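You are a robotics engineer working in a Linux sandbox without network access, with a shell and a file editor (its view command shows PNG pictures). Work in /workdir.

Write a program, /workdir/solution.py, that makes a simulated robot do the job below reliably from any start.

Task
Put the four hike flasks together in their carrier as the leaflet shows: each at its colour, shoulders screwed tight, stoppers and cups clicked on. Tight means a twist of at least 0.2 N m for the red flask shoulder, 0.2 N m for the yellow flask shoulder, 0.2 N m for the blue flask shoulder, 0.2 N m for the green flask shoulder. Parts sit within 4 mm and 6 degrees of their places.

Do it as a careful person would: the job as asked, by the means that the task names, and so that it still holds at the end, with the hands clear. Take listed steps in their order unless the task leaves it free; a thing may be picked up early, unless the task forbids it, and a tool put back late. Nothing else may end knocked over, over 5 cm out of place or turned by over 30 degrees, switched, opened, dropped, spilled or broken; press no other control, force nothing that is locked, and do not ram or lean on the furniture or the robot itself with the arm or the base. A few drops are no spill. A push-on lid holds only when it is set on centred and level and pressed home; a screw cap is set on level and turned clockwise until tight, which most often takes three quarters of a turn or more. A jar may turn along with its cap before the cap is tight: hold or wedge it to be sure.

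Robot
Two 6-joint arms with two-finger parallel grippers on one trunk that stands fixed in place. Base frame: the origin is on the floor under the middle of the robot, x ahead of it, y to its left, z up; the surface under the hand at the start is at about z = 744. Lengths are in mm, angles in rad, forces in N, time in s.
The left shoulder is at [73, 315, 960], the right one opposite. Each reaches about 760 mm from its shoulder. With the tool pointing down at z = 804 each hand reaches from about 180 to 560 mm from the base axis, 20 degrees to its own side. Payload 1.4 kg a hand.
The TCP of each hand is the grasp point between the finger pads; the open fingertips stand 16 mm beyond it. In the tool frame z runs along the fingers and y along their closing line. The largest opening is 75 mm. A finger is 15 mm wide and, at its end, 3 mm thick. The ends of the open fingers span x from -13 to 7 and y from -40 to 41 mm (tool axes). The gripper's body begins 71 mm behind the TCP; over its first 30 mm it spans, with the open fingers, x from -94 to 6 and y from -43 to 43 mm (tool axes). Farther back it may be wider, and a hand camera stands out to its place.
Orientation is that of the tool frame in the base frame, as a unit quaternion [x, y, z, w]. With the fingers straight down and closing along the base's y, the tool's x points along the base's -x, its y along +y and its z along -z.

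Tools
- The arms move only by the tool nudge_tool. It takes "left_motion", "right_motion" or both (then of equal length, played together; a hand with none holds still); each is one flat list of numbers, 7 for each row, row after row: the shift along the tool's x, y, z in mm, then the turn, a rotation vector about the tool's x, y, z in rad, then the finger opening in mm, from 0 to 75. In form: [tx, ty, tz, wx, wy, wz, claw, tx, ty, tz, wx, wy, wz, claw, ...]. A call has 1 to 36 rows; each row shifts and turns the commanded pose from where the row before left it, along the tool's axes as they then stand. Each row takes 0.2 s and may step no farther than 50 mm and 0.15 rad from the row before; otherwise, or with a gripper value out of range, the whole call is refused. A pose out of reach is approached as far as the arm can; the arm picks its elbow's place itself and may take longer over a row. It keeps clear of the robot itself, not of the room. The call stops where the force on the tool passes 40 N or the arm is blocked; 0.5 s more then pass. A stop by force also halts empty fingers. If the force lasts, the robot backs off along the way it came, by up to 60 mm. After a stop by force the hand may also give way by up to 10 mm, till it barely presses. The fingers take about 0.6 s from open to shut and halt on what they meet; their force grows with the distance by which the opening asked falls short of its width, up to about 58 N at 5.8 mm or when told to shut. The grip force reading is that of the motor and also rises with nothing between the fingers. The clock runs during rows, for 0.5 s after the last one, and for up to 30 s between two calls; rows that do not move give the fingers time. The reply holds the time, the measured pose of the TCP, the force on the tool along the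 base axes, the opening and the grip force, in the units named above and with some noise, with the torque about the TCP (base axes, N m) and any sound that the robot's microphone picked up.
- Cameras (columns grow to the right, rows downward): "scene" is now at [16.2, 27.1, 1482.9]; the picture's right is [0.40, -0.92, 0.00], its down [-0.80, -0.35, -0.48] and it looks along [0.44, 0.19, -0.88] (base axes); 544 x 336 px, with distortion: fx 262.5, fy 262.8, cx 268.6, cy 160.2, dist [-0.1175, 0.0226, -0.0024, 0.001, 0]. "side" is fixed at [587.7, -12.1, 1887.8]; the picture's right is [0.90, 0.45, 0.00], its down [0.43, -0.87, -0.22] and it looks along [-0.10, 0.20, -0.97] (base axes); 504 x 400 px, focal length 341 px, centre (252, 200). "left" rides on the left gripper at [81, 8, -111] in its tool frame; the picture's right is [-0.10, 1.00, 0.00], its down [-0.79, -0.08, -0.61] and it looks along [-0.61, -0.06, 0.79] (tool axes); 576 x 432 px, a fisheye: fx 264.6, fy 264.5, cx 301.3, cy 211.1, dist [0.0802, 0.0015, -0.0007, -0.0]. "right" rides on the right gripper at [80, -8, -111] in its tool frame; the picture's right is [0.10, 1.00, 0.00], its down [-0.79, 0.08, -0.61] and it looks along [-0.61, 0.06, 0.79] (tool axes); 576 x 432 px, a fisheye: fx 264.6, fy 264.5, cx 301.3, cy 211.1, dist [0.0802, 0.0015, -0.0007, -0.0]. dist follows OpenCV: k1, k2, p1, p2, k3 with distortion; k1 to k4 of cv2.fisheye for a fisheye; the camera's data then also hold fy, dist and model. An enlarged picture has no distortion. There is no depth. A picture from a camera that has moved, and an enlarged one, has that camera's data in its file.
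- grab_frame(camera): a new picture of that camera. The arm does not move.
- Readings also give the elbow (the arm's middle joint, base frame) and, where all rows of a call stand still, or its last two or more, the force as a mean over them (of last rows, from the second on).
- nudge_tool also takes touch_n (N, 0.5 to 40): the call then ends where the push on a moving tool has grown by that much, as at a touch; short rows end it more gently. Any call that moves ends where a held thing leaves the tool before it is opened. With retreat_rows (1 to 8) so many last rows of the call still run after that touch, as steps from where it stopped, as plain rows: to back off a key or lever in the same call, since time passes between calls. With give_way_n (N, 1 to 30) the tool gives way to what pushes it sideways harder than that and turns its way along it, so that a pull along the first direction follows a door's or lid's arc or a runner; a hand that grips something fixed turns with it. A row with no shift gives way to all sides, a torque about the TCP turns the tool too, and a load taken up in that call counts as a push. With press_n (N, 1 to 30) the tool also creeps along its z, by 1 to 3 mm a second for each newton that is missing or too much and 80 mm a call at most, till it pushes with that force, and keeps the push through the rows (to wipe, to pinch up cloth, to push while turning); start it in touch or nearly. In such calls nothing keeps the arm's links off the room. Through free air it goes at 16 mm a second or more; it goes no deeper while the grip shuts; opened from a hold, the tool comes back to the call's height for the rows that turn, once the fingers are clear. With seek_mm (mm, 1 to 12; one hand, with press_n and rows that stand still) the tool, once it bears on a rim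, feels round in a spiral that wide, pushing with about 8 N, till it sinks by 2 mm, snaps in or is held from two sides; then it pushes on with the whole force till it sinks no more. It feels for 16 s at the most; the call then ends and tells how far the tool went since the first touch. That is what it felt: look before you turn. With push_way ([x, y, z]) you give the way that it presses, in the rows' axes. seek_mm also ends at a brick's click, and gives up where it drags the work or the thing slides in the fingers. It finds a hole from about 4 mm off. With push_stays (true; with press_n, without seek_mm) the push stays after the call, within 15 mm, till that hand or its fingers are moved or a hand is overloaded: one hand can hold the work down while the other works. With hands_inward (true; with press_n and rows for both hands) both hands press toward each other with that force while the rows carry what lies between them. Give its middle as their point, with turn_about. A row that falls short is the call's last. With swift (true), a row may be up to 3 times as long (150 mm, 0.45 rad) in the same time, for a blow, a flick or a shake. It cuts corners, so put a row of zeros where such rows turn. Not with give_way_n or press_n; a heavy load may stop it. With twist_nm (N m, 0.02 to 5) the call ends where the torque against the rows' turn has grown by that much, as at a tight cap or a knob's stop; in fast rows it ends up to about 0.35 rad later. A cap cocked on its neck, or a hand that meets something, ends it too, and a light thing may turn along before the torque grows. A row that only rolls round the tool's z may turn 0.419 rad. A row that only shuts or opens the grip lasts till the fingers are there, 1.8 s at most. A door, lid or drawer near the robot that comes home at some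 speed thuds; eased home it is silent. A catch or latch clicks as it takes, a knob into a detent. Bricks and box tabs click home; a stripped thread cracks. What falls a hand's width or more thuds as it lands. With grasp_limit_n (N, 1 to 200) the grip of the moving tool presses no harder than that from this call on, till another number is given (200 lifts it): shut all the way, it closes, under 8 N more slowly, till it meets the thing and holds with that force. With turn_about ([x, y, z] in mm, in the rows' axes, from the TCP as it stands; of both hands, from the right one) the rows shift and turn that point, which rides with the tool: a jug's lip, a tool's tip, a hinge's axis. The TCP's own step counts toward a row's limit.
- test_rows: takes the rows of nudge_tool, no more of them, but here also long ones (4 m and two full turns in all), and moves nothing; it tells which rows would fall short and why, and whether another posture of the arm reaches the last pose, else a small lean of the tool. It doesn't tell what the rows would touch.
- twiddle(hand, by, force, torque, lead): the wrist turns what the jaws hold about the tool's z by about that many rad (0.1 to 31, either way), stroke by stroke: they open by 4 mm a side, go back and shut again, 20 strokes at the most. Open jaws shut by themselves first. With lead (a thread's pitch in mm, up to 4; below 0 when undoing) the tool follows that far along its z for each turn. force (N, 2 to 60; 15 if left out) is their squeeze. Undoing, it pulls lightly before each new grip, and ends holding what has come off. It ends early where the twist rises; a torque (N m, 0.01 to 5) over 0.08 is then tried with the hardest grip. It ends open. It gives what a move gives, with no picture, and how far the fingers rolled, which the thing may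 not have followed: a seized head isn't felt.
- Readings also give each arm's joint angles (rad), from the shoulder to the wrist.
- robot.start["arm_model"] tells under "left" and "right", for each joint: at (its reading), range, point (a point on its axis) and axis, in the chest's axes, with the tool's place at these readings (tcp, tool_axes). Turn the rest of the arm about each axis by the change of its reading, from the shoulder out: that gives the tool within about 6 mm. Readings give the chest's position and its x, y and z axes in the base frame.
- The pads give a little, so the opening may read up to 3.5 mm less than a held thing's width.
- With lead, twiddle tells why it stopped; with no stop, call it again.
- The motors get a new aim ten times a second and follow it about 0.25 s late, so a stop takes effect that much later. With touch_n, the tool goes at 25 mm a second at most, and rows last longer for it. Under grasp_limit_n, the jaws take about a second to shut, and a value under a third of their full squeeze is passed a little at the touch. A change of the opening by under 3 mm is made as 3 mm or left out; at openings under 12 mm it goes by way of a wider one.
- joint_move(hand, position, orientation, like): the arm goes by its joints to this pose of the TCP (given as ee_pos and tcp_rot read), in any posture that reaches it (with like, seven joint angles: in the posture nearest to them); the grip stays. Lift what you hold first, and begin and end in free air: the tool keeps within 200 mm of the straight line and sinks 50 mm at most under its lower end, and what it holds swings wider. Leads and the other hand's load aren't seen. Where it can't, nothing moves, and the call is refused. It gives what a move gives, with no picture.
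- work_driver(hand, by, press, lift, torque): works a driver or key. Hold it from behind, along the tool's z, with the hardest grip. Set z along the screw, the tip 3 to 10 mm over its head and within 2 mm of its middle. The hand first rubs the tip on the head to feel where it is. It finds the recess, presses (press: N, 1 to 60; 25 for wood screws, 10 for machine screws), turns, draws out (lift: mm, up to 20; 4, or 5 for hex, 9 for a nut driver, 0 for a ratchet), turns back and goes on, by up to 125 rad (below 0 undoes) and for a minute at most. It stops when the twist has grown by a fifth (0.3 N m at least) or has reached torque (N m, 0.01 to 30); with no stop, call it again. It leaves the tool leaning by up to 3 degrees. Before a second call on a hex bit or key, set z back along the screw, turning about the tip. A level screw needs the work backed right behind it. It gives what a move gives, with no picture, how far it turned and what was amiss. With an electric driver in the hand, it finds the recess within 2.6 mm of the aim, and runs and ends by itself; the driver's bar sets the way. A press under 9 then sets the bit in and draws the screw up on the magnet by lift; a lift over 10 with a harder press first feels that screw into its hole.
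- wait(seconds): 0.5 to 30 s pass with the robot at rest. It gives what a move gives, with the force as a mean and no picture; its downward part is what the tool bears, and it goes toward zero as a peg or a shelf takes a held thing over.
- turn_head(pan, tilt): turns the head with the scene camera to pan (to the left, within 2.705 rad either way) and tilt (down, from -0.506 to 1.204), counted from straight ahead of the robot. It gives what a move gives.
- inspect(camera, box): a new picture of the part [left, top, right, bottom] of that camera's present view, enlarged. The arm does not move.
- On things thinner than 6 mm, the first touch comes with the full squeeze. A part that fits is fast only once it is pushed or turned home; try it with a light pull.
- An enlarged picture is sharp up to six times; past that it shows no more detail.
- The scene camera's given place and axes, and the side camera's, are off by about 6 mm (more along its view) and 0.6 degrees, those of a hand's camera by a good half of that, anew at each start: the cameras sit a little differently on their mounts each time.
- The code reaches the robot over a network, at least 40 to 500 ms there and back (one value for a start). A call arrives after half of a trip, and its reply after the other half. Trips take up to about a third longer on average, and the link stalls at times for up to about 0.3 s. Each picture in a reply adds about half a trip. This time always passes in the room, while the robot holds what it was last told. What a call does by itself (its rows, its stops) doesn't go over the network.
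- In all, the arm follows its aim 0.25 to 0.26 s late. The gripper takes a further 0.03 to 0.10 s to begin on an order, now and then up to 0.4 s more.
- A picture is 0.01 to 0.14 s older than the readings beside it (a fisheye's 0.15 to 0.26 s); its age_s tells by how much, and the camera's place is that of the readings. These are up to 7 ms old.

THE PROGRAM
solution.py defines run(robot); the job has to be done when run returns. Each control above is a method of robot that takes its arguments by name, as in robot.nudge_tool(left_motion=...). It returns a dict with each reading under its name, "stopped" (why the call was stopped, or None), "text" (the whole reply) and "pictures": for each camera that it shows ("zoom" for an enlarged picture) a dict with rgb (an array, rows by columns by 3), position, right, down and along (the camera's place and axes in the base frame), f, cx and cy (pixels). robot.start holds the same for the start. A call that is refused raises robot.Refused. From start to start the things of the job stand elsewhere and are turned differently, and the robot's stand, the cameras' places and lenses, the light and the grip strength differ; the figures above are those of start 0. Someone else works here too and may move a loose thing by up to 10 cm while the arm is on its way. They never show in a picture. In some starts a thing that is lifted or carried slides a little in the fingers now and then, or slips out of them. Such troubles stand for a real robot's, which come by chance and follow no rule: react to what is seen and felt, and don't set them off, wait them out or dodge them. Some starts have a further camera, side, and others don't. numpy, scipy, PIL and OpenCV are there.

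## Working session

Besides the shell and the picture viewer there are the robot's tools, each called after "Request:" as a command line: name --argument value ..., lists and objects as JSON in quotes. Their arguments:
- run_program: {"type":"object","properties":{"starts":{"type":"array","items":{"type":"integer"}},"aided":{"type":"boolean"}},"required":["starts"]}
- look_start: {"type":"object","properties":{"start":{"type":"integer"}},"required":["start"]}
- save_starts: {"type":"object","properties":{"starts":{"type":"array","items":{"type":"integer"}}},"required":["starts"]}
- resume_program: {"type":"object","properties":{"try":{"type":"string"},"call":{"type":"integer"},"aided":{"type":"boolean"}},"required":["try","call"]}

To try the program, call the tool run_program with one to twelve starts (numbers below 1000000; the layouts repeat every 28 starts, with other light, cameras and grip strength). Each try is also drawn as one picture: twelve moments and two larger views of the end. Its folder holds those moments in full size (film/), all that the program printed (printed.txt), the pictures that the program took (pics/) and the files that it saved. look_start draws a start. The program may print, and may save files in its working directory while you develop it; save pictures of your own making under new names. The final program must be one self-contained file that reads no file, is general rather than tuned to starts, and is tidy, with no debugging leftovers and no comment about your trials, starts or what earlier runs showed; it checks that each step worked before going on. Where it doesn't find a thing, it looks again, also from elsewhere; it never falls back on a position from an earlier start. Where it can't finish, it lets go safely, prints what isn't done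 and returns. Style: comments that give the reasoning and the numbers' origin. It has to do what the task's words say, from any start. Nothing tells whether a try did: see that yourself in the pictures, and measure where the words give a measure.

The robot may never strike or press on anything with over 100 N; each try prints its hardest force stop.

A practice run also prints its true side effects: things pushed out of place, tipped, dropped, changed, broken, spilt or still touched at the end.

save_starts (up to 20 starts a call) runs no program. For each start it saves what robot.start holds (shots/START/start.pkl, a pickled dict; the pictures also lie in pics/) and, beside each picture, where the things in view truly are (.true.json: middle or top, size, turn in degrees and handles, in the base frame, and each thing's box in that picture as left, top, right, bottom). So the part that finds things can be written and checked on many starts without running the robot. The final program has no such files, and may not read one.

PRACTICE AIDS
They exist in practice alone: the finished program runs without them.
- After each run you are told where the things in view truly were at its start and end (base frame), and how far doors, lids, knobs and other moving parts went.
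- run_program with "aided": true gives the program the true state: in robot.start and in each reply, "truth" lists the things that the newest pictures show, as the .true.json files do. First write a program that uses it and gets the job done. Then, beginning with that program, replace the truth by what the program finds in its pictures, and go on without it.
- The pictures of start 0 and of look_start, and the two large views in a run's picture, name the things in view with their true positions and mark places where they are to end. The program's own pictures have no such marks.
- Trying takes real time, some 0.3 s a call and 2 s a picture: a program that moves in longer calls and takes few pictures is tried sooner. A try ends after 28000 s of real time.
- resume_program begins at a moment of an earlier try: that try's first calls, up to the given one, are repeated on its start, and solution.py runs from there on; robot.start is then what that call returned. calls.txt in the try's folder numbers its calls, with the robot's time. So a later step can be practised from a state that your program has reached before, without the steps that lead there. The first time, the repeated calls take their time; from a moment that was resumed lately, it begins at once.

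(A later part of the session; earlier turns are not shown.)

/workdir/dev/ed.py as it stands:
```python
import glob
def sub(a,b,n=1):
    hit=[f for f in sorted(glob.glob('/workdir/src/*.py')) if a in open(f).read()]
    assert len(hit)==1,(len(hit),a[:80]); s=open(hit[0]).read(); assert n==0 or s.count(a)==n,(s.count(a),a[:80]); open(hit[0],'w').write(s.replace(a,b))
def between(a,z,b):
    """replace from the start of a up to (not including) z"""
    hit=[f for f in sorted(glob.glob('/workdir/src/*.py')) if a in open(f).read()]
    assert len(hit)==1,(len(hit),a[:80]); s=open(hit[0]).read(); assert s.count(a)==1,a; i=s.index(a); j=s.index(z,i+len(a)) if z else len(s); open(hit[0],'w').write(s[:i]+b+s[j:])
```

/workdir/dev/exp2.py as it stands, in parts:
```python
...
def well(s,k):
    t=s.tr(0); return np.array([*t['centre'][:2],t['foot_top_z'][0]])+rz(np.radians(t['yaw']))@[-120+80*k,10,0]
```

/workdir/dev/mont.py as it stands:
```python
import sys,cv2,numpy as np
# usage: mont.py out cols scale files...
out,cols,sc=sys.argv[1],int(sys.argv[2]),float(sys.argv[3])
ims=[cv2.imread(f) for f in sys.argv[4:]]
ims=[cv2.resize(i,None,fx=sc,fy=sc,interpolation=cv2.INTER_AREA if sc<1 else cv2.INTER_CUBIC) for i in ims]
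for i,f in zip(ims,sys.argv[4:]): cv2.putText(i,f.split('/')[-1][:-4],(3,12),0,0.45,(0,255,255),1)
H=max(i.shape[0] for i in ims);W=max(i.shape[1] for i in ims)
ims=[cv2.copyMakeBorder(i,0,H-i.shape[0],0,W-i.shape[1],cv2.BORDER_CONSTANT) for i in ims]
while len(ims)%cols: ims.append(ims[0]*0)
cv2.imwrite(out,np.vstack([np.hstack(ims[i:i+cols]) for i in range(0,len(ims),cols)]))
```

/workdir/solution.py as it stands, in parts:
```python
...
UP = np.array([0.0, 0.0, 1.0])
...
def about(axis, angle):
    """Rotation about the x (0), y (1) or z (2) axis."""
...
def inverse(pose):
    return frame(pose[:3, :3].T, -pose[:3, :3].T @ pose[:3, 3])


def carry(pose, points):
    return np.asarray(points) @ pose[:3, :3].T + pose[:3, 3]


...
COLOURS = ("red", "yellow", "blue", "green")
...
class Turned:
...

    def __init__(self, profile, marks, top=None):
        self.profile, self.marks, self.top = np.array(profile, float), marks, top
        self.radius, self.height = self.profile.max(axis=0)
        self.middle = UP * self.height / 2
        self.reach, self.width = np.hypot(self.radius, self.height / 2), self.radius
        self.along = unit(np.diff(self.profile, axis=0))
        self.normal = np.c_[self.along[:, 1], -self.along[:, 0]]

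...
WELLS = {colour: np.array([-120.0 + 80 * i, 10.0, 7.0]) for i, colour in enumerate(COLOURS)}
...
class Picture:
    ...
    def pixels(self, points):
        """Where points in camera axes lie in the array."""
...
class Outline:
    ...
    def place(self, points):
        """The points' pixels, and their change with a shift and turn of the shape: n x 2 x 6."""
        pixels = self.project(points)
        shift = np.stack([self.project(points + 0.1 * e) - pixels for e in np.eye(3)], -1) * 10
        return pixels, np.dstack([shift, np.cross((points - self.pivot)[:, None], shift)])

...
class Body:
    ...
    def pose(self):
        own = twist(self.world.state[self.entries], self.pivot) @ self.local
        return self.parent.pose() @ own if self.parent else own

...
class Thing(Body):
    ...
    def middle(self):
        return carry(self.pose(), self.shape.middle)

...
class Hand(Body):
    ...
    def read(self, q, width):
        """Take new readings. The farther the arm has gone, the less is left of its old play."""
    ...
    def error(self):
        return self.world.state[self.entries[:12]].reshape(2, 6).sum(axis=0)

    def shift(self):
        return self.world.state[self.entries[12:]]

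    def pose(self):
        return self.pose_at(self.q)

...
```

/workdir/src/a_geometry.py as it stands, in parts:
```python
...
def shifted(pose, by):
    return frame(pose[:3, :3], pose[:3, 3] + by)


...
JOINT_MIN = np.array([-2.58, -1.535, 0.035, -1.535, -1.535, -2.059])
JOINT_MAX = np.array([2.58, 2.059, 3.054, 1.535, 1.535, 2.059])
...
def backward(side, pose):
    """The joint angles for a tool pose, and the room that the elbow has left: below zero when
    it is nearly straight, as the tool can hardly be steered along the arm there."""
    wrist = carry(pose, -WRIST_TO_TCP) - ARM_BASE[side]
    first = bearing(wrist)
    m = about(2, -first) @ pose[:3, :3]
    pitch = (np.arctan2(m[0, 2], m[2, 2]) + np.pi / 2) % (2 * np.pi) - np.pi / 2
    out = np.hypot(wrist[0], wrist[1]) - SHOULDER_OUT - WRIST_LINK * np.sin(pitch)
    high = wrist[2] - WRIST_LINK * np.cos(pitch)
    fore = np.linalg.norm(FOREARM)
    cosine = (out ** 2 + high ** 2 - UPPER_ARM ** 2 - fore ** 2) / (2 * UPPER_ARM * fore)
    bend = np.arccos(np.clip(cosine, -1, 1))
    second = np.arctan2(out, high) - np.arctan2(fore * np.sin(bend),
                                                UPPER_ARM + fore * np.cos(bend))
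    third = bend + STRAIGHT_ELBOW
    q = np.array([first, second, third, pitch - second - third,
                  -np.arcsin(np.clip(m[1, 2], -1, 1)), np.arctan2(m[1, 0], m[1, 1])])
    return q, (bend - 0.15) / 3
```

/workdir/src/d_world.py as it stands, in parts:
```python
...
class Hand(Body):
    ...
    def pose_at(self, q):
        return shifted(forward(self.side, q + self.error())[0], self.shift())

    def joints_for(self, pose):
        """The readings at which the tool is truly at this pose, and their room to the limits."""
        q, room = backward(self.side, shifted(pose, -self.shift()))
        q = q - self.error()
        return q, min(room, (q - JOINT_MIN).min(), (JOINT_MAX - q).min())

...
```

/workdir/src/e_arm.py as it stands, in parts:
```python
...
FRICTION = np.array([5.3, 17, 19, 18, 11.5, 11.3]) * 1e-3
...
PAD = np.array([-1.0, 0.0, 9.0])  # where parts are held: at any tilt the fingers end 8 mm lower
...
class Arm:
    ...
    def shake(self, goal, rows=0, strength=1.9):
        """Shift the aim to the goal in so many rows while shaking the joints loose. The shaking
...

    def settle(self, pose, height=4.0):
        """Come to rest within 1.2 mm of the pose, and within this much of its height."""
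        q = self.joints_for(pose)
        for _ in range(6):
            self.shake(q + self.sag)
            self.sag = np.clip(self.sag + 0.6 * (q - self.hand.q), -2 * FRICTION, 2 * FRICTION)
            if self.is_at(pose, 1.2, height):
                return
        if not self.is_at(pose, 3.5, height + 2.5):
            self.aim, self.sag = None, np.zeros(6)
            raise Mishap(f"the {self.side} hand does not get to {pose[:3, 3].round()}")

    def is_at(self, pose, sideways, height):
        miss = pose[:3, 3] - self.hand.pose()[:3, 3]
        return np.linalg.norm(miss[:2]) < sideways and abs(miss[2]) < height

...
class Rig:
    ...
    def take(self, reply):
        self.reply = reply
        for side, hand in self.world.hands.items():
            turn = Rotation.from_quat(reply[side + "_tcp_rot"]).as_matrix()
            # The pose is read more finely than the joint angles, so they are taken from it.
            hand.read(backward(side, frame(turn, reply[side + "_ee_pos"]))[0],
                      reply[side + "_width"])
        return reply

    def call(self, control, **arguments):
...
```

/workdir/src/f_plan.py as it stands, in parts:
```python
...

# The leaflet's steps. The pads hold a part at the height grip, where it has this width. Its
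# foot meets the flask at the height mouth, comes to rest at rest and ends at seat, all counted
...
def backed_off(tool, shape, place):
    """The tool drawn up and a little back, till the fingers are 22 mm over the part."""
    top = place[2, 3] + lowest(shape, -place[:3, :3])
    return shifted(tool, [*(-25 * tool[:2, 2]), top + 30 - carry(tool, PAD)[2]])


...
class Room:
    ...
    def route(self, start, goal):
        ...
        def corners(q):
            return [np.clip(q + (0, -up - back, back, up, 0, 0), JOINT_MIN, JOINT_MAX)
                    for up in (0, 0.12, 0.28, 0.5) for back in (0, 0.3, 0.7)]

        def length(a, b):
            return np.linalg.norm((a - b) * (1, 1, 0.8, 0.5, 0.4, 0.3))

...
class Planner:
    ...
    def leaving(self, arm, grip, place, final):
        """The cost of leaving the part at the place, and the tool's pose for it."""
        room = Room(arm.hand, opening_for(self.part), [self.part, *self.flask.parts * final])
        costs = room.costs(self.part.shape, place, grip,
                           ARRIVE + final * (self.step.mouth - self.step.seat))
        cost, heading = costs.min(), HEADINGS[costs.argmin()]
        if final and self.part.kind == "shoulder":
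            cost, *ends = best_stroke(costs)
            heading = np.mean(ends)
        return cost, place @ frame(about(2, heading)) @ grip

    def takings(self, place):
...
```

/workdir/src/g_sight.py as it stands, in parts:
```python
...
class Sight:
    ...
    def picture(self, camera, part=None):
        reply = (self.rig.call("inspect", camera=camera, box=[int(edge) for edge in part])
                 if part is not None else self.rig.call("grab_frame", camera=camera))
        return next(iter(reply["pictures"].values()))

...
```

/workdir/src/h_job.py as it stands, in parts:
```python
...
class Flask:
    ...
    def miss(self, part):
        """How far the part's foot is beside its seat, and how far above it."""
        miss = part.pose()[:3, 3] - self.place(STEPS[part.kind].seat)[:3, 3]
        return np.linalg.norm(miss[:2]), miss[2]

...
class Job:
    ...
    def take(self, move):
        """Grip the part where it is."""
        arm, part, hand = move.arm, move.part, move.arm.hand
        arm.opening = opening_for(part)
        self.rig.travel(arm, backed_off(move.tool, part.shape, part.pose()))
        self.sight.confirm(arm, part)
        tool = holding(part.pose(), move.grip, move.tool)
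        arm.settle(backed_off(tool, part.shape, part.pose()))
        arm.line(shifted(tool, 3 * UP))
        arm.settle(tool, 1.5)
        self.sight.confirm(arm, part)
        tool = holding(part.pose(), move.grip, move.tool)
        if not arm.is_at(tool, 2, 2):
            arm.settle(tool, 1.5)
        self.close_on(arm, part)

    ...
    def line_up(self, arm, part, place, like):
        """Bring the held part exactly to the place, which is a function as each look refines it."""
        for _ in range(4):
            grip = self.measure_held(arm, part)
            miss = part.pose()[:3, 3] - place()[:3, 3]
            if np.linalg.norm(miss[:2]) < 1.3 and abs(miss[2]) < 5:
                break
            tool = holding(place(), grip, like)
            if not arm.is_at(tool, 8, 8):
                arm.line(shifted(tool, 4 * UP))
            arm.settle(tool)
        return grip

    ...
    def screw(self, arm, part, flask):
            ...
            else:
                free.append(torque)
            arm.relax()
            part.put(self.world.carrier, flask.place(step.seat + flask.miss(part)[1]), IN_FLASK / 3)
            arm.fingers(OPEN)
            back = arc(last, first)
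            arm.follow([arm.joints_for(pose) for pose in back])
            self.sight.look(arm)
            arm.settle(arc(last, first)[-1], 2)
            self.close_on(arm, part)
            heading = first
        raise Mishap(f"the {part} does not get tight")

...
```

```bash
                if part.parent is arm.hand and not self.holds(arm, part):
                    part.parent = None
                elif part.parent is arm.hand:
                    planner = Planner([arm], part, flask)
                    grip = inverse(part.pose()) @ arm.hand.pose()
                    self.set_down(arm, part, flask, min(
                        [frame(place=spot) for spot in self.free_spots(part)],
                        key=lambda place: planner.leaving(arm, grip, place, False)[0]))
            if not arm.parked:
                arm.relax()
                arm.fingers(OPEN)
                arm.follow([arm.hand.q + (0, -0.12, 0, 0.12, 0, 0)], 0.3)

    def choose(self, kind, flasks):
        """The easiest move with a part of this kind, and the flask that it is for."""
        done = [part for flask in self.flasks for part in flask.parts]
        pairs = [(part, flask) for part in self.world.known() for flask in flasks
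                 if part.kind == kind and part not in done and part.colour in (flask.colour, "grey")]
        begun = [(part, flask) for part, flask in pairs if flask.has_in_mouth(part)]
        best = Move(np.inf, *[None] * 6), None
        for spots in (False, True):
            for part, flask in begun or pairs:
                if part.colour == "grey" and flask is not flasks[0] and not begun:
                    continue
                move = Planner(self.rig.arms, part, flask).next_move(
                    self.free_spots(part) if spots else [])
                best = min(best, (move, flask), key=lambda choice: choice[0].cost)
                if best[0].cost < 12 and spots:
                    break
            if best[0].cost < 9:
                break
        return best

    def do_step(self, kind):
        """Give each flask that is ready for it its part of this kind."""
        number, mishaps = list(STEPS).index(kind), 0
        while mishaps < 8:
            # The far wells first, so that the arm need not reach over taller neighbours.
            flasks = sorted([flask for flask in self.flasks if len(flask.parts) == number],
                            key=lambda flask: -np.linalg.norm(flask.place(0)[:3, 3] - ARM_BASE["left"]))
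            if not flasks:
                return
            try:
                if self.sight.lost():
                    self.sight.find_lost(fallen=True)
                move, flask = self.choose(kind, flasks)
                if move.cost > HOPELESS:
                    raise Mishap(f"no {kind} can be brought to its flask")
                self.carry_out(move, flask)
            except Mishap as mishap:
                print(f"Trying again, as {mishap}.")
                mishaps += 1
                self.recover(flasks[0])


def run(robot):
    job = Job(robot)
    job.survey()
    for kind in STEPS:
        job.do_step(kind)
    for arm in job.rig.arms:
        job.rig.park(arm)
E
python - <<'E'
exec(open('/workdir/dev/ed.py').read())
between('''    def call(self, control, **arguments):''',None,'''    def call(self, control, **arguments):
        try:
            reply = self.take(getattr(self.robot, control)(**arguments))
        except self.robot.Refused as refusal:
            for arm in self.arms:
                arm.aim = None
            raise Mishap(f"the robot refused {control}: {refusal}") from refusal
        self.heard += "".join(line for line in reply["text"].splitlines() if "heard" in line)
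        return reply

    def go(self, arm, goal):
        path = Room(arm.hand, max(arm.opening, arm.hand.width)).route(arm.hand.q, goal)
        arm.aim, arm.parked = None, False  # over many rows the aim drifts, so anchor it anew
        arm.follow(path)
        if not arm.is_at(arm.hand.pose_at(goal), 20, 30):
            arm.aim = None
            raise Mishap(f"the {arm.side} arm fell short of its goal")

    def park(self, arm):
        if not arm.parked:
            self.go(arm, PARKED[arm.side])
            arm.parked = True

    def travel(self, arm, pose):
        """Bring a hand to a pose in free air. The other arm makes way first."""
        for other in self.arms:
            if other is not arm:
                self.park(other)
        self.go(arm, arm.joints_for(pose))


''')
sub('''        self.robot, self.world = robot, World()
        self.arms = [Arm(self, hand) for hand in self.world.hands.values()]''','''        self.robot, self.world, self.heard = robot, World(), ""
        self.arms = [Arm(self, self.world.hands[side]) for side in ("right", "left")]''')
sub('CELL = 50.0\n','CELL = 50.0\nWORK_MIDDLE = np.array([525.0, 225.0])\n')
sub('''        self.good = False
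        self.visible = self.redraw()
        if self.visible and (not roam or self.capture()):
            self.fit()
''','''        self.good = False
        self.visible = self.redraw()
        plain = self.outline.share > 0.7 and self.outline.scale * thing.shape.width > 9
        if self.visible and (not roam or self.capture()):
            self.fit()
        self.gone = plain and self.score < 0.3  # it should be in plain sight, and is not
''')
E
cat > dev/p1.py <<'E'
# offline planning over the perceived layouts
exec(open('dev/load.py').read())
class R:
    Refused=KeyError
for s in map(int,sys.argv[1:]):
    R.start=pickle.load(open(f'shots/{s}/start.pkl','rb')); job=Job(R); w=job.world; z,P=pickle.load(open(f'dev/l{s}.pkl','rb'))
    w.table.attach(None,frame(place=z*UP),FIXED)
    for t,p in zip([w.carrier,w.leaflet]+w.parts,P): t.put(w.table,p,FIXED)
    job.table_edges=ConvexHull([t.pose()[:2,3] for t in w.known()]).equations; out=[]; t0=time.time()
    def carry_out(m,flask):
        out.append('%s%s%.1f:%.0f'%('' if m.final else '*',m.arm.side[0],np.arccos(-m.tool[2,2]),m.cost))
        m.part.put(w.table,m.place,FIXED)
        if m.final: flask.parts.append(m.part)
        assert len(out)<60,out
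    job.carry_out=carry_out; job.recover=lambda *a:None
    for k in STEPS: out.append('|'); job.do_step(k)
    print(s,'%.0fs'%(time.time()-t0),*out)
E
cat >> dev/t1.py <<'E'
    pickle.dump((w.table.pose()[2,3],[t.pose() for t in [w.carrier,w.leaflet]+w.parts]),open(f'dev/l{s}.pkl','wb'))
E
sed -i 's/w=World(); w.head.attach/w=World(); [h.read(PARKED[h.side],75) for h in w.hands.values()]; w.head.attach/' dev/t1.py
dev/par.sh dev/t1.py | grep start; timeout 400 dev/par.sh dev/p1.py | uniq
```

```text
start 1 times 16 9 0 table 737.8 732.0 missing []
start 2 times 12 9 0 table 745.7 747.0 missing []
start 4 times 12 9 0 table 738.3 745.0 missing []
start 5 times 10 8 0 table 748.7 739.0 missing []
start 6 times 12 9 0 table 740.1 735.0 missing []
start 7 times 11 8 0 table 736.8 735.0 missing []
start 8 times 16 8 0 table 744.2 746.0 missing []
start 9 times 11 8 0 table 740.4 749.0 missing []
start 10 times 11 8 0 table 743.4 737.0 missing []
start 11 times 11 9 0 table 745.2 741.0 missing []
start 12 times 11 9 0 table 738.5 741.0 missing []
start 13 times 11 9 0 table 739.2 735.0 missing []
1 12s | l0.6:1 l0.7:1 l0.6:2 l0.8:5 | l0.9:2 l0.9:3 l1.3:4 l1.4:4 | l0.4:7 l0.6:10 l0.6:12 l0.6:14 | l0.8:2 l0.8:4 l0.8:5 l0.7:3 | l0.7:3 l0.7:3 l0.7:3 l1.0:6
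2 16s | l0.6:1 l0.7:1 l0.8:2 l1.1:5 | r1.0:2 l1.2:3 l1.0:4 *r0.8:6 l0.7:2 | l0.5:8 l0.5:8 l0.6:13 l0.6:18 | l0.7:2 l0.6:2 l0.6:3 l0.6:3 | l0.6:2 l0.6:3 l0.6:3 l0.6:4
4 19s | l0.6:1 l0.7:1 l0.9:2 l0.6:3 | l0.7:1 l0.8:2 l0.7:2 l0.8:3 | l0.4:7 l0.5:8 l0.5:11 l0.5:13 | l0.7:2 l0.5:3 l0.5:2 l0.7:3 | l0.6:2 l0.5:2 l0.6:3 l0.6:3
5 20s | l0.6:1 l0.8:1 l0.7:2 l1.0:4 | l0.9:2 l0.8:2 l0.9:2 l1.1:3 | l0.4:7 l0.5:10 l0.5:12 l0.8:16 | l0.7:3 l0.6:3 l0.6:2 l0.5:2 | l0.6:2 l0.7:3 l0.7:3 l0.6:3
6 25s | l0.6:1 l0.7:1 l0.7:2 l1.0:5 | l0.8:1 l0.8:2 l1.0:3 l1.1:3 | l0.6:9 l0.6:10 l0.6:12 l0.7:27 | l0.7:2 l0.7:2 l0.7:3 l0.6:3 | l0.7:3 l0.7:3 l0.7:3 l0.8:6
7 17s | l0.6:1 l0.7:1 l0.5:1 l0.7:2 | l0.8:1 l0.9:2 l0.9:2 l1.1:3 | l0.1:6 l0.3:7 l0.3:8 l0.5:11 | l0.5:2 l0.4:2 l0.4:2 l0.3:2 | l0.5:2 l0.4:2 l0.6:2 l0.5:3
8 11s | l0.6:1 l0.8:1 l0.5:2 l0.5:3 | r0.8:1 l0.9:2 l0.7:4 l1.4:5 | l0.2:6 l0.5:8 l0.4:9 l0.4:10 | l0.6:2 l0.6:2 l0.6:3 l0.7:3 | l0.6:2 l0.5:2 l0.5:2 l0.7:3
9 11s | l0.6:1 l0.9:1 l0.7:2 l1.2:7 | l0.8:1 l1.0:3 l1.0:2 l1.1:3 | l0.4:8 l0.5:8 l0.6:11 l0.5:16 | l0.6:2 l0.6:2 l0.6:2 l0.6:4 | l0.6:2 l0.7:3 l0.6:3 l0.7:4
Trying again, as no shoulder can be brought to its flask.
10 37s | l0.7:1 l0.7:1 l0.7:2 l1.0:5 | l0.9:2 l1.1:3 l1.2:4 l0.9:4 | l0.8:9 l0.6:11 l0.9:14 | l0.7:2 l0.7:3 l0.6:2 | l0.7:3 l0.9:3 r1.0:5
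11 23s | l0.6:1 l0.6:1 l0.7:3 l1.0:4 | l0.9:2 l1.1:3 l1.2:4 *r1.2:7 l0.8:2 | l0.5:8 l0.6:10 l0.6:12 l0.6:17 | l0.7:2 l0.7:3 l0.6:4 l0.7:3 | l0.7:3 l0.7:3 l0.7:3 l0.7:4
12 24s | l0.6:1 l0.7:1 l0.7:3 l1.1:4 | r0.9:1 r1.0:3 r1.3:5 *r1.0:6 l0.8:2 | l0.5:8 l0.6:11 l0.9:15 l0.7:17 | l0.7:2 l0.7:3 l0.7:3 l0.7:3 | r0.7:2 l0.7:3 l0.7:3 l0.7:4
13 17s | l0.6:1 l0.6:1 l0.6:2 l1.1:5 | l0.8:1 l0.8:2 l1.0:3 l1.3:4 | l0.3:7 l0.5:8 l0.3:10 l0.4:11 | l0.6:2 l0.5:2 l0.5:2 l0.5:2 | l0.5:2 l0.6:2 l0.5:2 l0.6:3
```

```bash
cd /workdir && cat > dev/hooks.py <<'E'


# ===== dev hooks
import pickle,time,builtins,os
np.set_printoptions(precision=1,suppress=True,linewidth=200)
_F=open('log.txt','w'); _S=dict(job=None,truth=None,n=0,pic=0,mishaps=0,t0=time.time(),last={}); _SNAP=[]
def _log(*a):
    r=_S['job'].rig.reply if _S['job'] else {'t':0}
    builtins.print('%d/%.0f'%(_S['n'],r['t']),*a,file=_F,flush=True)
def print(*a):
    _log(*a)
    if str(a[0]).startswith('Trying'):
        _S['mishaps']+=1
        if _S['mishaps']>MAXMIS: raise SystemError('too many mishaps')
def _true(th):
    c=[t for t in _S['truth'] or [] if t['name'].endswith(th.kind) and (th.colour not in COLOURS or t['name'].startswith(th.colour))]
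    if not c: return None
    t=min(c,key=lambda t:np.linalg.norm(t['centre']-th.middle()))
    return t if th.kind!='stopper' or np.linalg.norm(t['centre']-th.middle())<25 else None
def _err(th):
    t=_true(th)
    return '%s est%s %s tilt %.1f'%(th,th.middle().round(),'err%s'%(th.middle()-t['centre']) if t else '',np.degrees(np.arccos(min(1,th.pose()[2,2]))))+('/%s'%t['tilt'] if t else '')
def _wrap(cls,name,before=None,after=None):
    f=getattr(cls,name)
    def g(*a,**k):
        if before: before(*a,**k)
        r=f(*a,**k)
        if after: after(r,*a,**k)
        return r
    setattr(cls,name,g)
def _call(r,rig,control,**k):
    _S['n']+=1
    if r.get('truth'):
        _S['truth']=r['truth']; busy=_S.get('part')
        for i,t in enumerate(r['truth']):
            key=(i,t['name']); o=_S['last'].get(key)
            if o is not None and np.linalg.norm(np.subtract(o,t['centre']))>4 and not (busy and t['name'].endswith(busy.kind) and (busy.colour=='grey' or t['name'].startswith(busy.colour)) and isinstance(busy.parent,Hand)): _log('  TRUE MOVE',key,o,'->',t['centre'],t['tilt'])
            _S['last'][key]=t['centre']
    x=[l for l in r['text'].split('\n') if l and not l.startswith(('left','right','chest','head','t:'))]
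    if x and control not in('grab_frame','inspect','wait') and not all('mean' in l for l in x): _log('  TEXT',control,x)
_wrap(Rig,'call',after=_call)
_wrap(Job,'__init__',after=lambda r,j,*a:_S.update(job=j))
def _review(M,sight,pic,cam):
    im=pic.rgb[...,::-1].copy(); w=sight.world
    for th,m in M.items():
        o=m.outline
        if m.visible and len(o.pixels):
            for u,v in o.pixels: im[int(round(v)),int(round(u))]=(255,0,255) if m.good else (0,255,255)
            cv2.putText(im,'%.0f'%(100*m.score),tuple(o.pixels.mean(0).astype(int)),0,.35,(255,255,0),1)
    cv2.putText(im,str(_S['n']),(4,14),0,.5,(255,255,255),1); cv2.imwrite('v%04d.jpg'%_S['n'],im,[1,90])
    _SNAP.append(dict(n=_S['n'],cam=cam.pose(),data={k:v for k,v in pic.data.items() if k!='rgb'},table=w.table.pose()[2,3],things=[(t.pose(),type(t.parent).__name__) for t in [w.carrier,w.leaflet]+w.parts],hands={s:(h.q,h.error(),h.shift(),h.width) for s,h in w.hands.items()},truth=_S['truth'],side=cam.parent and cam.parent.side))
    _log('  look %d/%d'%(sum(m.good for m in M.values()),sum(m.visible for m in M.values())),*['%s:%.2f%s'%(t,m.score,'GONE'*int(m.gone)) for t,m in M.items() if m.gone or isinstance(t.parent,Hand)],*[_err(t) for t in M if t is _S.get('part')])
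_wrap(Sight,'review',after=_review)
def _move(j,m,f): _S['part']=m.part; _S['flask']=f; _log('MOVE',m.part,'->',f.colour if m.final else m.place[:3,3],m.arm.side,'tilt %.1f cost %.1f'%(np.arccos(-m.tool[2,2]),m.cost),'real %.0f'%(time.time()-_S['t0']))
def _rel(part,f):
    t=_true(part); c=_true(f.carrier)
    if not t or not c: return ''
    w=np.array(c['centre'])-20*UP+about(2,np.radians(c['yaw']))@WELLS[f.colour]
    return 'TRUE rel well %s tilt %s'%(np.array(t['centre'])-part.shape.middle-w,t['tilt'])
_wrap(Job,'carry_out',before=_move,after=lambda r,j,m,f:_log('DONE',m.part,_rel(m.part,f) if m.final else _err(m.part)))
_wrap(Job,'close_on',after=lambda r,j,a,p:_log('  closed',a.hand.width,'pad in part',carry(inverse(p.pose())@a.hand.pose(),PAD),_err(p)))
_wrap(Job,'line_up',after=lambda r,j,a,p,*k:_log('  lined',_rel(p,_S['flask'])))
_wrap(Job,'insert',after=lambda r,j,a,p,f:_log('  inserted',np.round(f.miss(p),1),_rel(p,f)))
_wrap(Arm,'settle',before=lambda *a:_S.update(n0=_S['n']),after=lambda r,a,p,*k:_log('  settle x%d'%(_S['n']-_S['n0']),a.hand.pose()[:3,3]-p[:3,3],(a.sag*1e3).round()))
_wrap(Arm,'push',after=lambda r,a,f,*k:_log('  push',f,np.round(_S['flask'].miss(_S['part']),1),_rel(_S['part'],_S['flask'])))
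_run=run
def run(robot):
    try: _run(robot)
    except SystemError as e: builtins.print(e)
    finally:
        pickle.dump(_SNAP,open('snap.pkl','wb')); j=_S['job']
        builtins.print([len(f.parts) for f in j.flasks],'mishaps',_S['mishaps'],'real %.0f'%(time.time()-_S['t0']))
E
cat > dev/build.sh <<'E'
#!/bin/bash
# build.sh N : dev build that aborts after N mishaps;  build.sh final
cd /workdir; cat src/*.py > solution.py
if [ "$1" != final ]; then cat dev/hooks.py >> solution.py; echo "MAXMIS=$1" >> solution.py; echo "$2" >> solution.py; fi
python -m py_compile solution.py && wc -l solution.py; rm -rf __pycache__
E
chmod +x dev/build.sh
python - <<'E'
exec(open('/workdir/dev/ed.py').read())
sub('''            heading = np.mean(ends)
        return cost, place''','''            heading = np.mean(ends)
        cost += final * 15 * (np.arccos(-grip[2, 2]) - self.step.tilt) ** 2
        return cost, place''')
E
dev/build.sh 2
```

```text
1808 solution.py
```

Request:
run_program --starts '[7]' --aided true

```text
start 7: the program crashed; ended at 15 s after 6 calls; force stops 0; side effects: none; picture: runs/022_start7/film.png
truly, at the start (base frame, mm): flask carrier middle [493.0, 217.0, 755.0], turned -73.0 degrees; red flask case middle [485.0, 675.0, 797.0], turned -114.0 degrees; flask liner middle [521.0, -142.0, 808.0], turned -121.0 degrees; yellow flask case middle [636.0, 503.0, 797.0], turned -18.0 degrees; flask liner middle [516.0, -8.0, 808.0], turned 175.0 degrees; blue flask case middle [231.0, 630.0, 797.0], turned 52.0 degrees; flask liner middle [612.0, -124.0, 808.0], turned 137.0 degrees; green flask case middle [337.0, 476.0, 797.0], turned -37.0 degrees; flask liner middle [422.0, -253.0, 808.0], turned -71.0 degrees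; red flask shoulder middle [226.0, 446.0, 755.0], turned -164.0 degrees; flask stopper middle [321.0, 270.0, 750.0], turned -93.0 degrees; red flask cup middle [425.0, -171.0, 758.0], turned 1.0 degrees; yellow flask shoulder middle [336.0, 360.0, 755.0], turned 175.0 degrees; flask stopper middle [346.0, 197.0, 750.0], turned -102.0 degrees; yellow flask cup middle [233.0, 7.0, 758.0], turned -146.0 degrees; blue flask shoulder middle [189.0, 532.0, 755.0], turned -77.0 degrees
truly, at the end (base frame, mm): flask carrier middle [493.0, 217.0, 755.0], turned -73.0 degrees; red flask case middle [485.0, 675.0, 797.0], turned -114.0 degrees; flask liner middle [521.0, -142.0, 808.0], turned -121.0 degrees; yellow flask case middle [636.0, 503.0, 797.0], turned -18.0 degrees; flask liner middle [516.0, -8.0, 808.0], turned 175.0 degrees; blue flask case middle [231.0, 630.0, 797.0], turned 52.0 degrees; flask liner middle [612.0, -124.0, 808.0], turned 137.0 degrees; green flask case middle [337.0, 476.0, 797.0], turned -37.0 degrees; flask liner middle [422.0, -253.0, 808.0], turned -71.0 degrees; red flask shoulder middle [226.0, 446.0, 755.0], turned -164.0 degrees; flask stopper middle [321.0, 270.0, 750.0], turned -93.0 degrees; red flask cup middle [425.0, -171.0, 758.0], turned 1.0 degrees; yellow flask shoulder middle [336.0, 360.0, 755.0], turned 175.0 degrees; flask stopper middle [346.0, 197.0, 750.0], turned -102.0 degrees; yellow flask cup middle [233.0, 7.0, 758.0], turned -146.0 degrees; blue flask shoulder middle [189.0, 532.0, 755.0], turned -77.0 degrees
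[0, 0, 0, 0] mishaps 0 real 7
Traceback (most recent call last):
  File "solution.py", line 1802, in run
    try: _run(robot)
         ~~~~^^^^^^^
  File "solution.py", line 1730, in run
    job.survey()
    ~~~~~~~~~~^^
  File "solution.py", line 1453, in survey
    self.sight.find_lost(fallen=False)
    ~~~~~~~~~~~~~~~~~~~~^^^^^^^^^^^^^^
  File "solution.py", line 1388, in find_lost
    for picture, camera in self.views():
                           ~~~~~~~~~~^^
  File "solution.py", line 1378, in views
    yield self.overview(HEAD_PANS[0]), self.world.head
          ~~~~~~~~~~~~~^^^^^^^^^^^^^^
  File "solution.py", line 1338, in overview
    self.picture("scene", np.clip((i, j, i + 1, j + 1) * size / 3 + (-2, -2, 2, 2), 0, size))
    ~~~~~~~~~~~~^^^^^^^^^^^^^^^^^^^^^^^^^^^^^^^^^^^^^^^^^^^^^^^^^^^^^^^^^^^^^^^^^^^^^^^^^^^^^
  File "solution.py", line 1292, in picture
    reply = (self.rig.call("inspect", camera=camera, box=[int(edge) for edge in part])
             ~~~~~~~~~~~~~^^^^^^^^^^^^^^^^^^^^^^^^^^^^^^^^^^^^^^^^^^^^^^^^^^^^^^^^^^^^
  File "solution.py", line 1761, in g
    r=f(*a,**k)
  File "solution.py", line 1002, in call
    reply = self.take(getattr(self.robot, control)(**arguments))
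  File "solution.py", line 994, in take
    turn = Rotation.from_quat(reply[side + "_tcp_rot"]).as_matrix()
                              ~~~~~^^^^^^^^^^^^^^^^^^^
KeyError: 'left_tcp_rot'
```

```bash
cd /workdir && python - <<'E'
exec(open('/workdir/dev/ed.py').read())
sub('''            reply = self.take(getattr(self.robot, control)(**arguments))
''','''            reply = getattr(self.robot, control)(**arguments)
''')
sub('''if "heard" in line)
        return reply
''','''if "heard" in line)
        if "left_ee_pos" in reply:
            self.take(reply)
        return reply
''')
sub('''                      reply[side + "_width"])
        return reply
''','''                      reply[side + "_width"])
''')
E
dev/build.sh 2
```

```text
1809 solution.py
```

Request:
run_program --starts '[7]' --aided true

```text
start 7: the program ran to its end; ended at 440 s after 180 calls; force stops 0; side effects: flask case green is still touched; picture: runs/023_start7/film.png
truly, at the start (base frame, mm): flask carrier middle [493.0, 217.0, 755.0], turned -73.0 degrees; red flask case middle [485.0, 675.0, 797.0], turned -114.0 degrees; flask liner middle [521.0, -142.0, 808.0], turned -121.0 degrees; yellow flask case middle [636.0, 503.0, 797.0], turned -18.0 degrees; flask liner middle [516.0, -8.0, 808.0], turned 175.0 degrees; blue flask case middle [231.0, 630.0, 797.0], turned 52.0 degrees; flask liner middle [612.0, -124.0, 808.0], turned 137.0 degrees; green flask case middle [337.0, 476.0, 797.0], turned -37.0 degrees; flask liner middle [422.0, -253.0, 808.0], turned -71.0 degrees; red flask shoulder middle [226.0, 446.0, 755.0], turned -164.0 degrees; flask stopper middle [321.0, 270.0, 750.0], turned -93.0 degrees; red flask cup middle [425.0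, -171.0, 758.0], turned 1.0 degrees; yellow flask shoulder middle [336.0, 360.0, 755.0], turned 175.0 degrees; flask stopper middle [346.0, 197.0, 750.0], turned -102.0 degrees; yellow flask cup middle [233.0, 7.0, 758.0], turned -146.0 degrees; blue flask shoulder middle [189.0, 532.0, 755.0], turned -77.0 degrees
truly, at the end (base frame, mm): flask carrier middle [493.0, 217.0, 755.0], turned -73.0 degrees; red flask case middle [466.0, 335.0, 804.0], turned -145.0 degrees; flask liner middle [521.0, -142.0, 808.0], turned -121.0 degrees; yellow flask case middle [636.0, 503.0, 797.0], turned -18.0 degrees; flask liner middle [516.0, -8.0, 808.0], turned 175.0 degrees; blue flask case middle [513.0, 182.0, 804.0], turned -27.0 degrees; flask liner middle [612.0, -124.0, 808.0], turned 137.0 degrees; green flask case middle [353.0, 499.0, 827.0], turned -39.0 degrees; flask liner middle [422.0, -253.0, 808.0], turned -71.0 degrees; red flask shoulder middle [226.0, 446.0, 755.0], turned -164.0 degrees; flask stopper middle [321.0, 270.0, 750.0], turned -93.0 degrees; red flask cup middle [425.0, -171.0, 758.0], turned 1.0 degrees; yellow flask shoulder middle [336.0, 360.0, 755.0], turned 175.0 degrees; flask stopper middle [346.0, 197.0, 750.0], turned -102.0 degrees; yellow flask cup middle [233.0, 7.0, 758.0], turned -146.0 degrees; blue flask shoulder middle [189.0, 532.0, 755.0], turned -77.0 degrees
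too many mishaps
[1, 0, 1, 0] mishaps 3 real 366
```

```bash
cd /workdir && wc -l runs/023_start7/log.txt; head -70 runs/023_start7/log.txt | cut -c1-190
```

```text
78 runs/023_start7/log.txt
14/15   look 0/0
17/53   look 19/19
20/60   look 18/18
23/65   look 17/18
26/70   look 15/15
31/84   look 18/18
34/90   look 18/18
37/95   look 17/17
40/99   look 6/7
43/104   look 7/7
43/104 MOVE blue case -> blue left tilt 0.5 cost 0.5 real 94
46/110   look 4/4 blue case est[232. 630. 799.] err[ 0.6 -0.3  2.3] tilt 0.0/0
48/117   settle x2 [-0.1  0.4 -0.2] [ 0. -1. -3. -1. -1.  2.]
53/134   settle x4 [0.4 0.9 0.4] [ 3. -2. -5.  2.  3.  6.]
54/134   look 2/2 blue case est[232. 630. 799.] err[0.7 0.2 2.4] tilt 0.0/0
55/136   closed 59.2 pad in part [-0.4 -1.1 96.6] blue case est[232. 630. 799.] err[ 1.2 -0.   2.3] tilt 0.0/0
59/146   look 7/9 blue case:0.82 blue case est[511. 184. 871.] err[2.8 0.7 1.7] tilt 0.6/1
64/163   settle x4 [ 0.   0.3 -1.2] [ -1. -13. -10.  -6.  -1.  -1.]
65/163   look 8/8 blue case:0.81 blue case est[517. 183. 847.] err[2.1 0.4 0.3] tilt 0.4/1
66/167   settle x1 [-0.9 -0.2 -1.8] [  1. -14. -12.  -5.   1.  -1.]
67/167   look 8/8 blue case:0.82 blue case est[515. 182. 847.] err[1.6 0.1 1.4] tilt 0.4/1
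68/170   settle x1 [0.1 0.4 1. ] [  0. -13. -11.  -7.   2.   1.]
69/170   look 8/9 blue case:0.84 blue case est[515. 182. 850.] err[ 1.4 -0.1  1.1] tilt 0.1/0
69/170   lined TRUE rel well [-0.3  0.3 44.3] tilt 0
72/185   push 4 [ 0.4 -1.4] TRUE rel well [-1.3  0.3  0.3] tilt 1
72/185   inserted [ 0.4 -1.4] TRUE rel well [-1.3  0.3  0.3] tilt 1
76/191   look 9/9 blue case est[515. 182. 805.] err[ 0.7 -0.3  0.8] tilt 0.6/0
76/191 end [ 1.1 -1.5] 0.83
76/191 DONE blue case TRUE rel well [-0.3  0.3 -0.7] tilt 0
76/191 MOVE red case -> red left tilt 0.6 cost 0.8 real 162
79/199   look 2/2 red case est[486. 674. 799.] err[ 1.1 -0.8  2.3] tilt 0.0/0
84/217   settle x5 [0.6 0.7 0.8] [ 0. -3.  4. -7. -2. -2.]
89/233   settle x4 [ 0.2 -0.3 -1.3] [ -0. -13.  -1.  -5.  -3.  -5.]
90/233   look 2/2 red case est[487. 675. 799.] err[ 2.  -0.1  2.3] tilt 0.0/0
91/237   settle x1 [-0.6 -0.4  0.7] [ -0. -12.  -1.  -7.  -3.  -4.]
92/239   closed 57.9 pad in part [-0.5 -0.5 98.7] red case est[487. 675. 799.] err[1.7 0.2 1.4] tilt 0.0/0
96/246   look 5/7 red case:0.86 red case est[466. 337. 874.] err[ 2.4 -0.3  0.3] tilt 0.7/1
100/259   settle x3 [-1.1  0.  -0.2] [ -1.  -7.  -8. -11.  -6.  -0.]
101/259   look 6/6 red case:0.85 red case est[466. 334. 850.] err[2.1 0.2 0.7] tilt 0.2/1
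104/270   settle x3 [ 0.1 -0.2  0.2] [ 0. -5. -9. -8. -3.  1.]
105/270   look 6/6 red case:0.87 red case est[468. 334. 850.] err[1.7 0.4 0.8] tilt 0.2/1
105/270   lined TRUE rel well [-1.5 -0.7 44.3] tilt 1
108/285   push 4 [ 0.9 -2.7] TRUE rel well [-1.5  0.3  0.3] tilt 0
108/285   inserted [ 0.9 -2.7] TRUE rel well [-1.5  0.3  0.3] tilt 0
112/290   look 7/7 red case est[468. 335. 804.] err[ 2.2 -0.2  0.1] tilt 0.6/0
112/290 end [ 0.4 -1.9] 0.89
112/290 DONE red case TRUE rel well [-1.5  0.3 -0.7] tilt 0
112/290 MOVE green case -> green left tilt 0.5 cost 1.1 real 244
115/296   look 6/6 green case est[338. 476. 799.] err[0.6 0.3 2. ] tilt 0.0/0
118/307   settle x3 [-0.5  0.8  0.8] [-2. -1. -5. -0. -1. -0.]
120/313   settle x1 [1.1 0.4 1.4] [-1.  1. -4. -0. -1. -0.]
121/313   look 6/6 green case est[337. 476. 799.] err[ 0.5 -0.1  1.9] tilt 0.0/0
122/315   closed 58.2 pad in part [ 0.5  0.5 99.7] green case est[338. 476. 799.] err[ 0.7 -0.3  1.9] tilt 0.0/0
123/317 Trying again, as the left arm has no clear way.
126/320   look 6/6 green case:0.90 green case est[349. 499. 832.] err[1.4 0.6 2.3] tilt 0.5/0
131/336   settle x4 [ 0.5  0.2 -0.2] [-2. -6. -9. -5. -1. -1.]
132/336   look 5/5 green case:0.86 green case est[350. 501. 809.] err[1.3 0.9 2. ] tilt 0.2/0
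132/336   lined TRUE rel well [-188.6  394.8    2.3] tilt 0
137/347   look 5/5 green case est[354. 502. 799.] err[-1.9 -0.3  1.9] tilt 0.0/0
140/353 MOVE green case -> green left tilt 0.5 cost 1.1 real 299
143/356   look 5/5 green case est[354. 502. 799.] err[-1.9 -0.2  1.8] tilt 0.0/0
146/367   settle x3 [ 0.5 -0.2  0. ] [-1. -3. -4.  1. -1. -0.]
149/376   settle x2 [-0.2 -0.4 -1.3] [ 1. -4. -1. -0.  0.  1.]
150/376   look 4/4 green case est[354. 502. 799.] err[-2.4 -0.2  1.8] tilt 0.0/0
151/379   closed 58.2 pad in part [-0.1 -0.1 96.5] green case est[354. 501. 799.] err[-1.9  0.1  1.8] tilt 0.1/0
152/381 Trying again, as the left arm has no clear way.
155/383   look 6/6 green case:0.91 green case est[348. 497. 830.] err[-2.2  0.5  2.4] tilt 0.8/1
159/396   settle x3 [-0.  -0.4  0.1] [ 1. -3. -9. -6.  1. -0.]
160/396   look 5/5 green case:0.87 green case est[350. 500. 809.] err[-2.2  0.3  2.2] tilt 0.2/0
160/396   lined TRUE rel well [-185.6  394.8    2.3] tilt 0
```

```bash
cd /workdir && cd runs/023_start7 && python ../../dev/mont.py ../../pics/a.png 3 1 v0046.jpg v0054.jpg v0069.jpg v0076.jpg v0132.jpg v0143.jpg
```

```text
(no output)
```

View /workdir/pics/a.png

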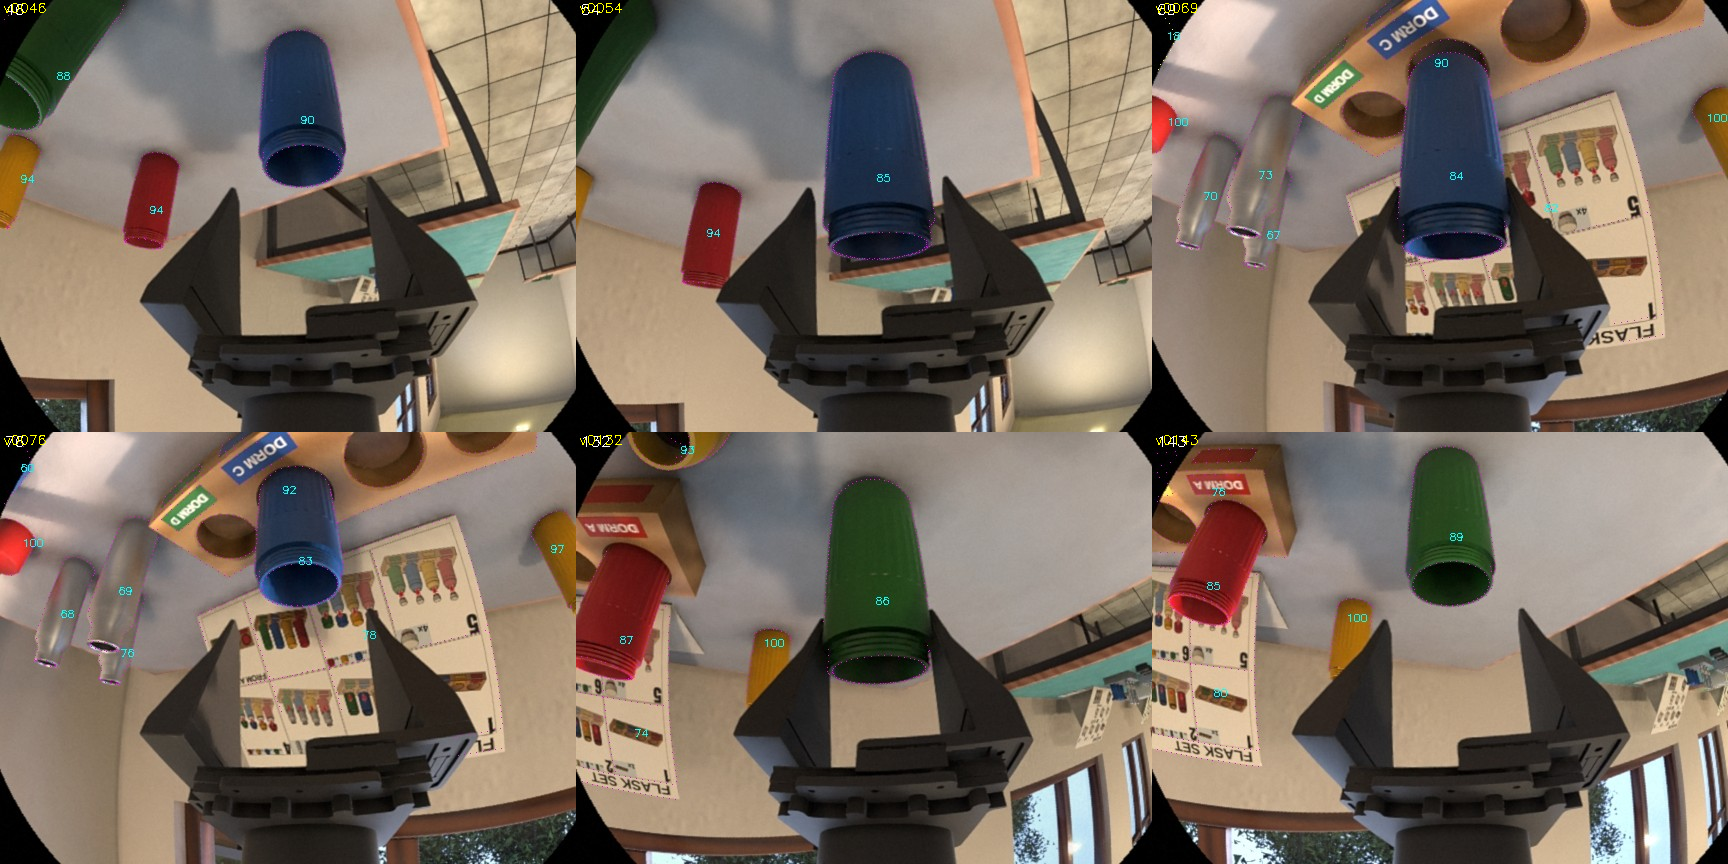

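```bash
cd /workdir && python - <<'E'
exec(open('/workdir/dev/ed.py').read())
between('''            return [np.clip(q + (0, -up - back''','''        def length(a, b):''','''            pose, plane = self.hand.pose_at(q), about(2, q[0])
            return np.clip([self.hand.joints_for(shifted(pose, plane @ (-back, 0, up)))[0]
                            for up in (0, 50, 110, 190) for back in (0, 70, 160)],
                           JOINT_MIN + 0.03, JOINT_MAX - 0.03)

''')
sub('''    bend = np.arccos(np.clip(cosine, -1, 1))
''','''    needed = np.arccos(np.clip(cosine, -1, 1))
    bend = max(needed, 0.1)
''')
sub("return q, (bend - 0.15) / 3","return q, (needed - 0.15) / 3")
between('''    def settle(self, pose, height=4.0):''','''            self.aim, self.sag = None''','''    def settle(self, pose, sideways, height):
        """Come to rest at the pose, within these tolerances if that can be done."""
        q = self.joints_for(pose)
        for share in (0.9, 0.7, 0.5, 0.5, 0.5, 0.5):
            self.shake(q + self.sag)
            self.sag = np.clip(self.sag + share * (q - self.hand.q), -2 * FRICTION, 2 * FRICTION)
            if self.is_at(pose, sideways, height):
                return
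        if not self.is_at(pose, sideways + 2.5, height + 2.5):
''')
sub("arm.settle(backed_off(tool, part.shape, part.pose()))","arm.settle(backed_off(tool, part.shape, part.pose()), 3, 15)")
sub("arm.settle(tool, 1.5)","arm.settle(tool, 2, leeway)",2)
sub("if not arm.is_at(tool, 2, 2):","if not arm.is_at(tool, 2.5, leeway + 0.5):")
sub("arm, part, hand = move.arm, move.part, move.arm.hand","arm, part, leeway = move.arm, move.part, STEPS[move.part.kind].leeway")
sub("            arm.settle(tool)\n","            arm.settle(tool, 1.2, 4.5)\n")
sub("arm.settle(arc(last, first)[-1], 2)","arm.settle(arc(last, first)[-1], 2, step.leeway)")
between('''# The leaflet's steps.''','HOVER =','''# The leaflet's steps. The pads hold a part at the height grip, give or take the leeway, where
# it has this width. Its foot meets the flask at the height mouth, comes to rest at rest and
# ends at seat, all counted from the floor of the well. At about this tilt the hand sees both
# the part and its seat.
Step = namedtuple("Step", "grip leeway width mouth rest seat tilt")
STEPS = {
    "case": Step(98, 6, 59.5, 33, 0, 0, 0.5),
    "liner": Step(137, 3, 31, 125.5, 5, 5, 0.5),
    "shoulder": Step(13.5, 2, 59.7, 151, 120, 114, 0.3),
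    "stopper": Step(27.5, 2, 31.2, 154, 139, 138, 0.4),
    "cup": Step(30, 5, 58.5, 169, 132.5, 130.5, 0.4),
}
''')
E
sed -i "s/for u,v in o.pixels: im\[int(round(v)),int(round(u))\]=(255,0,255) if m.good else (0,255,255)/for u,v in o.pixels: im[int(round(v)),int(round(u))]=(255,255,255) if m.good else (0,255,255)/" dev/hooks.py; dev/build.sh 3
```

```text
1813 solution.py
```

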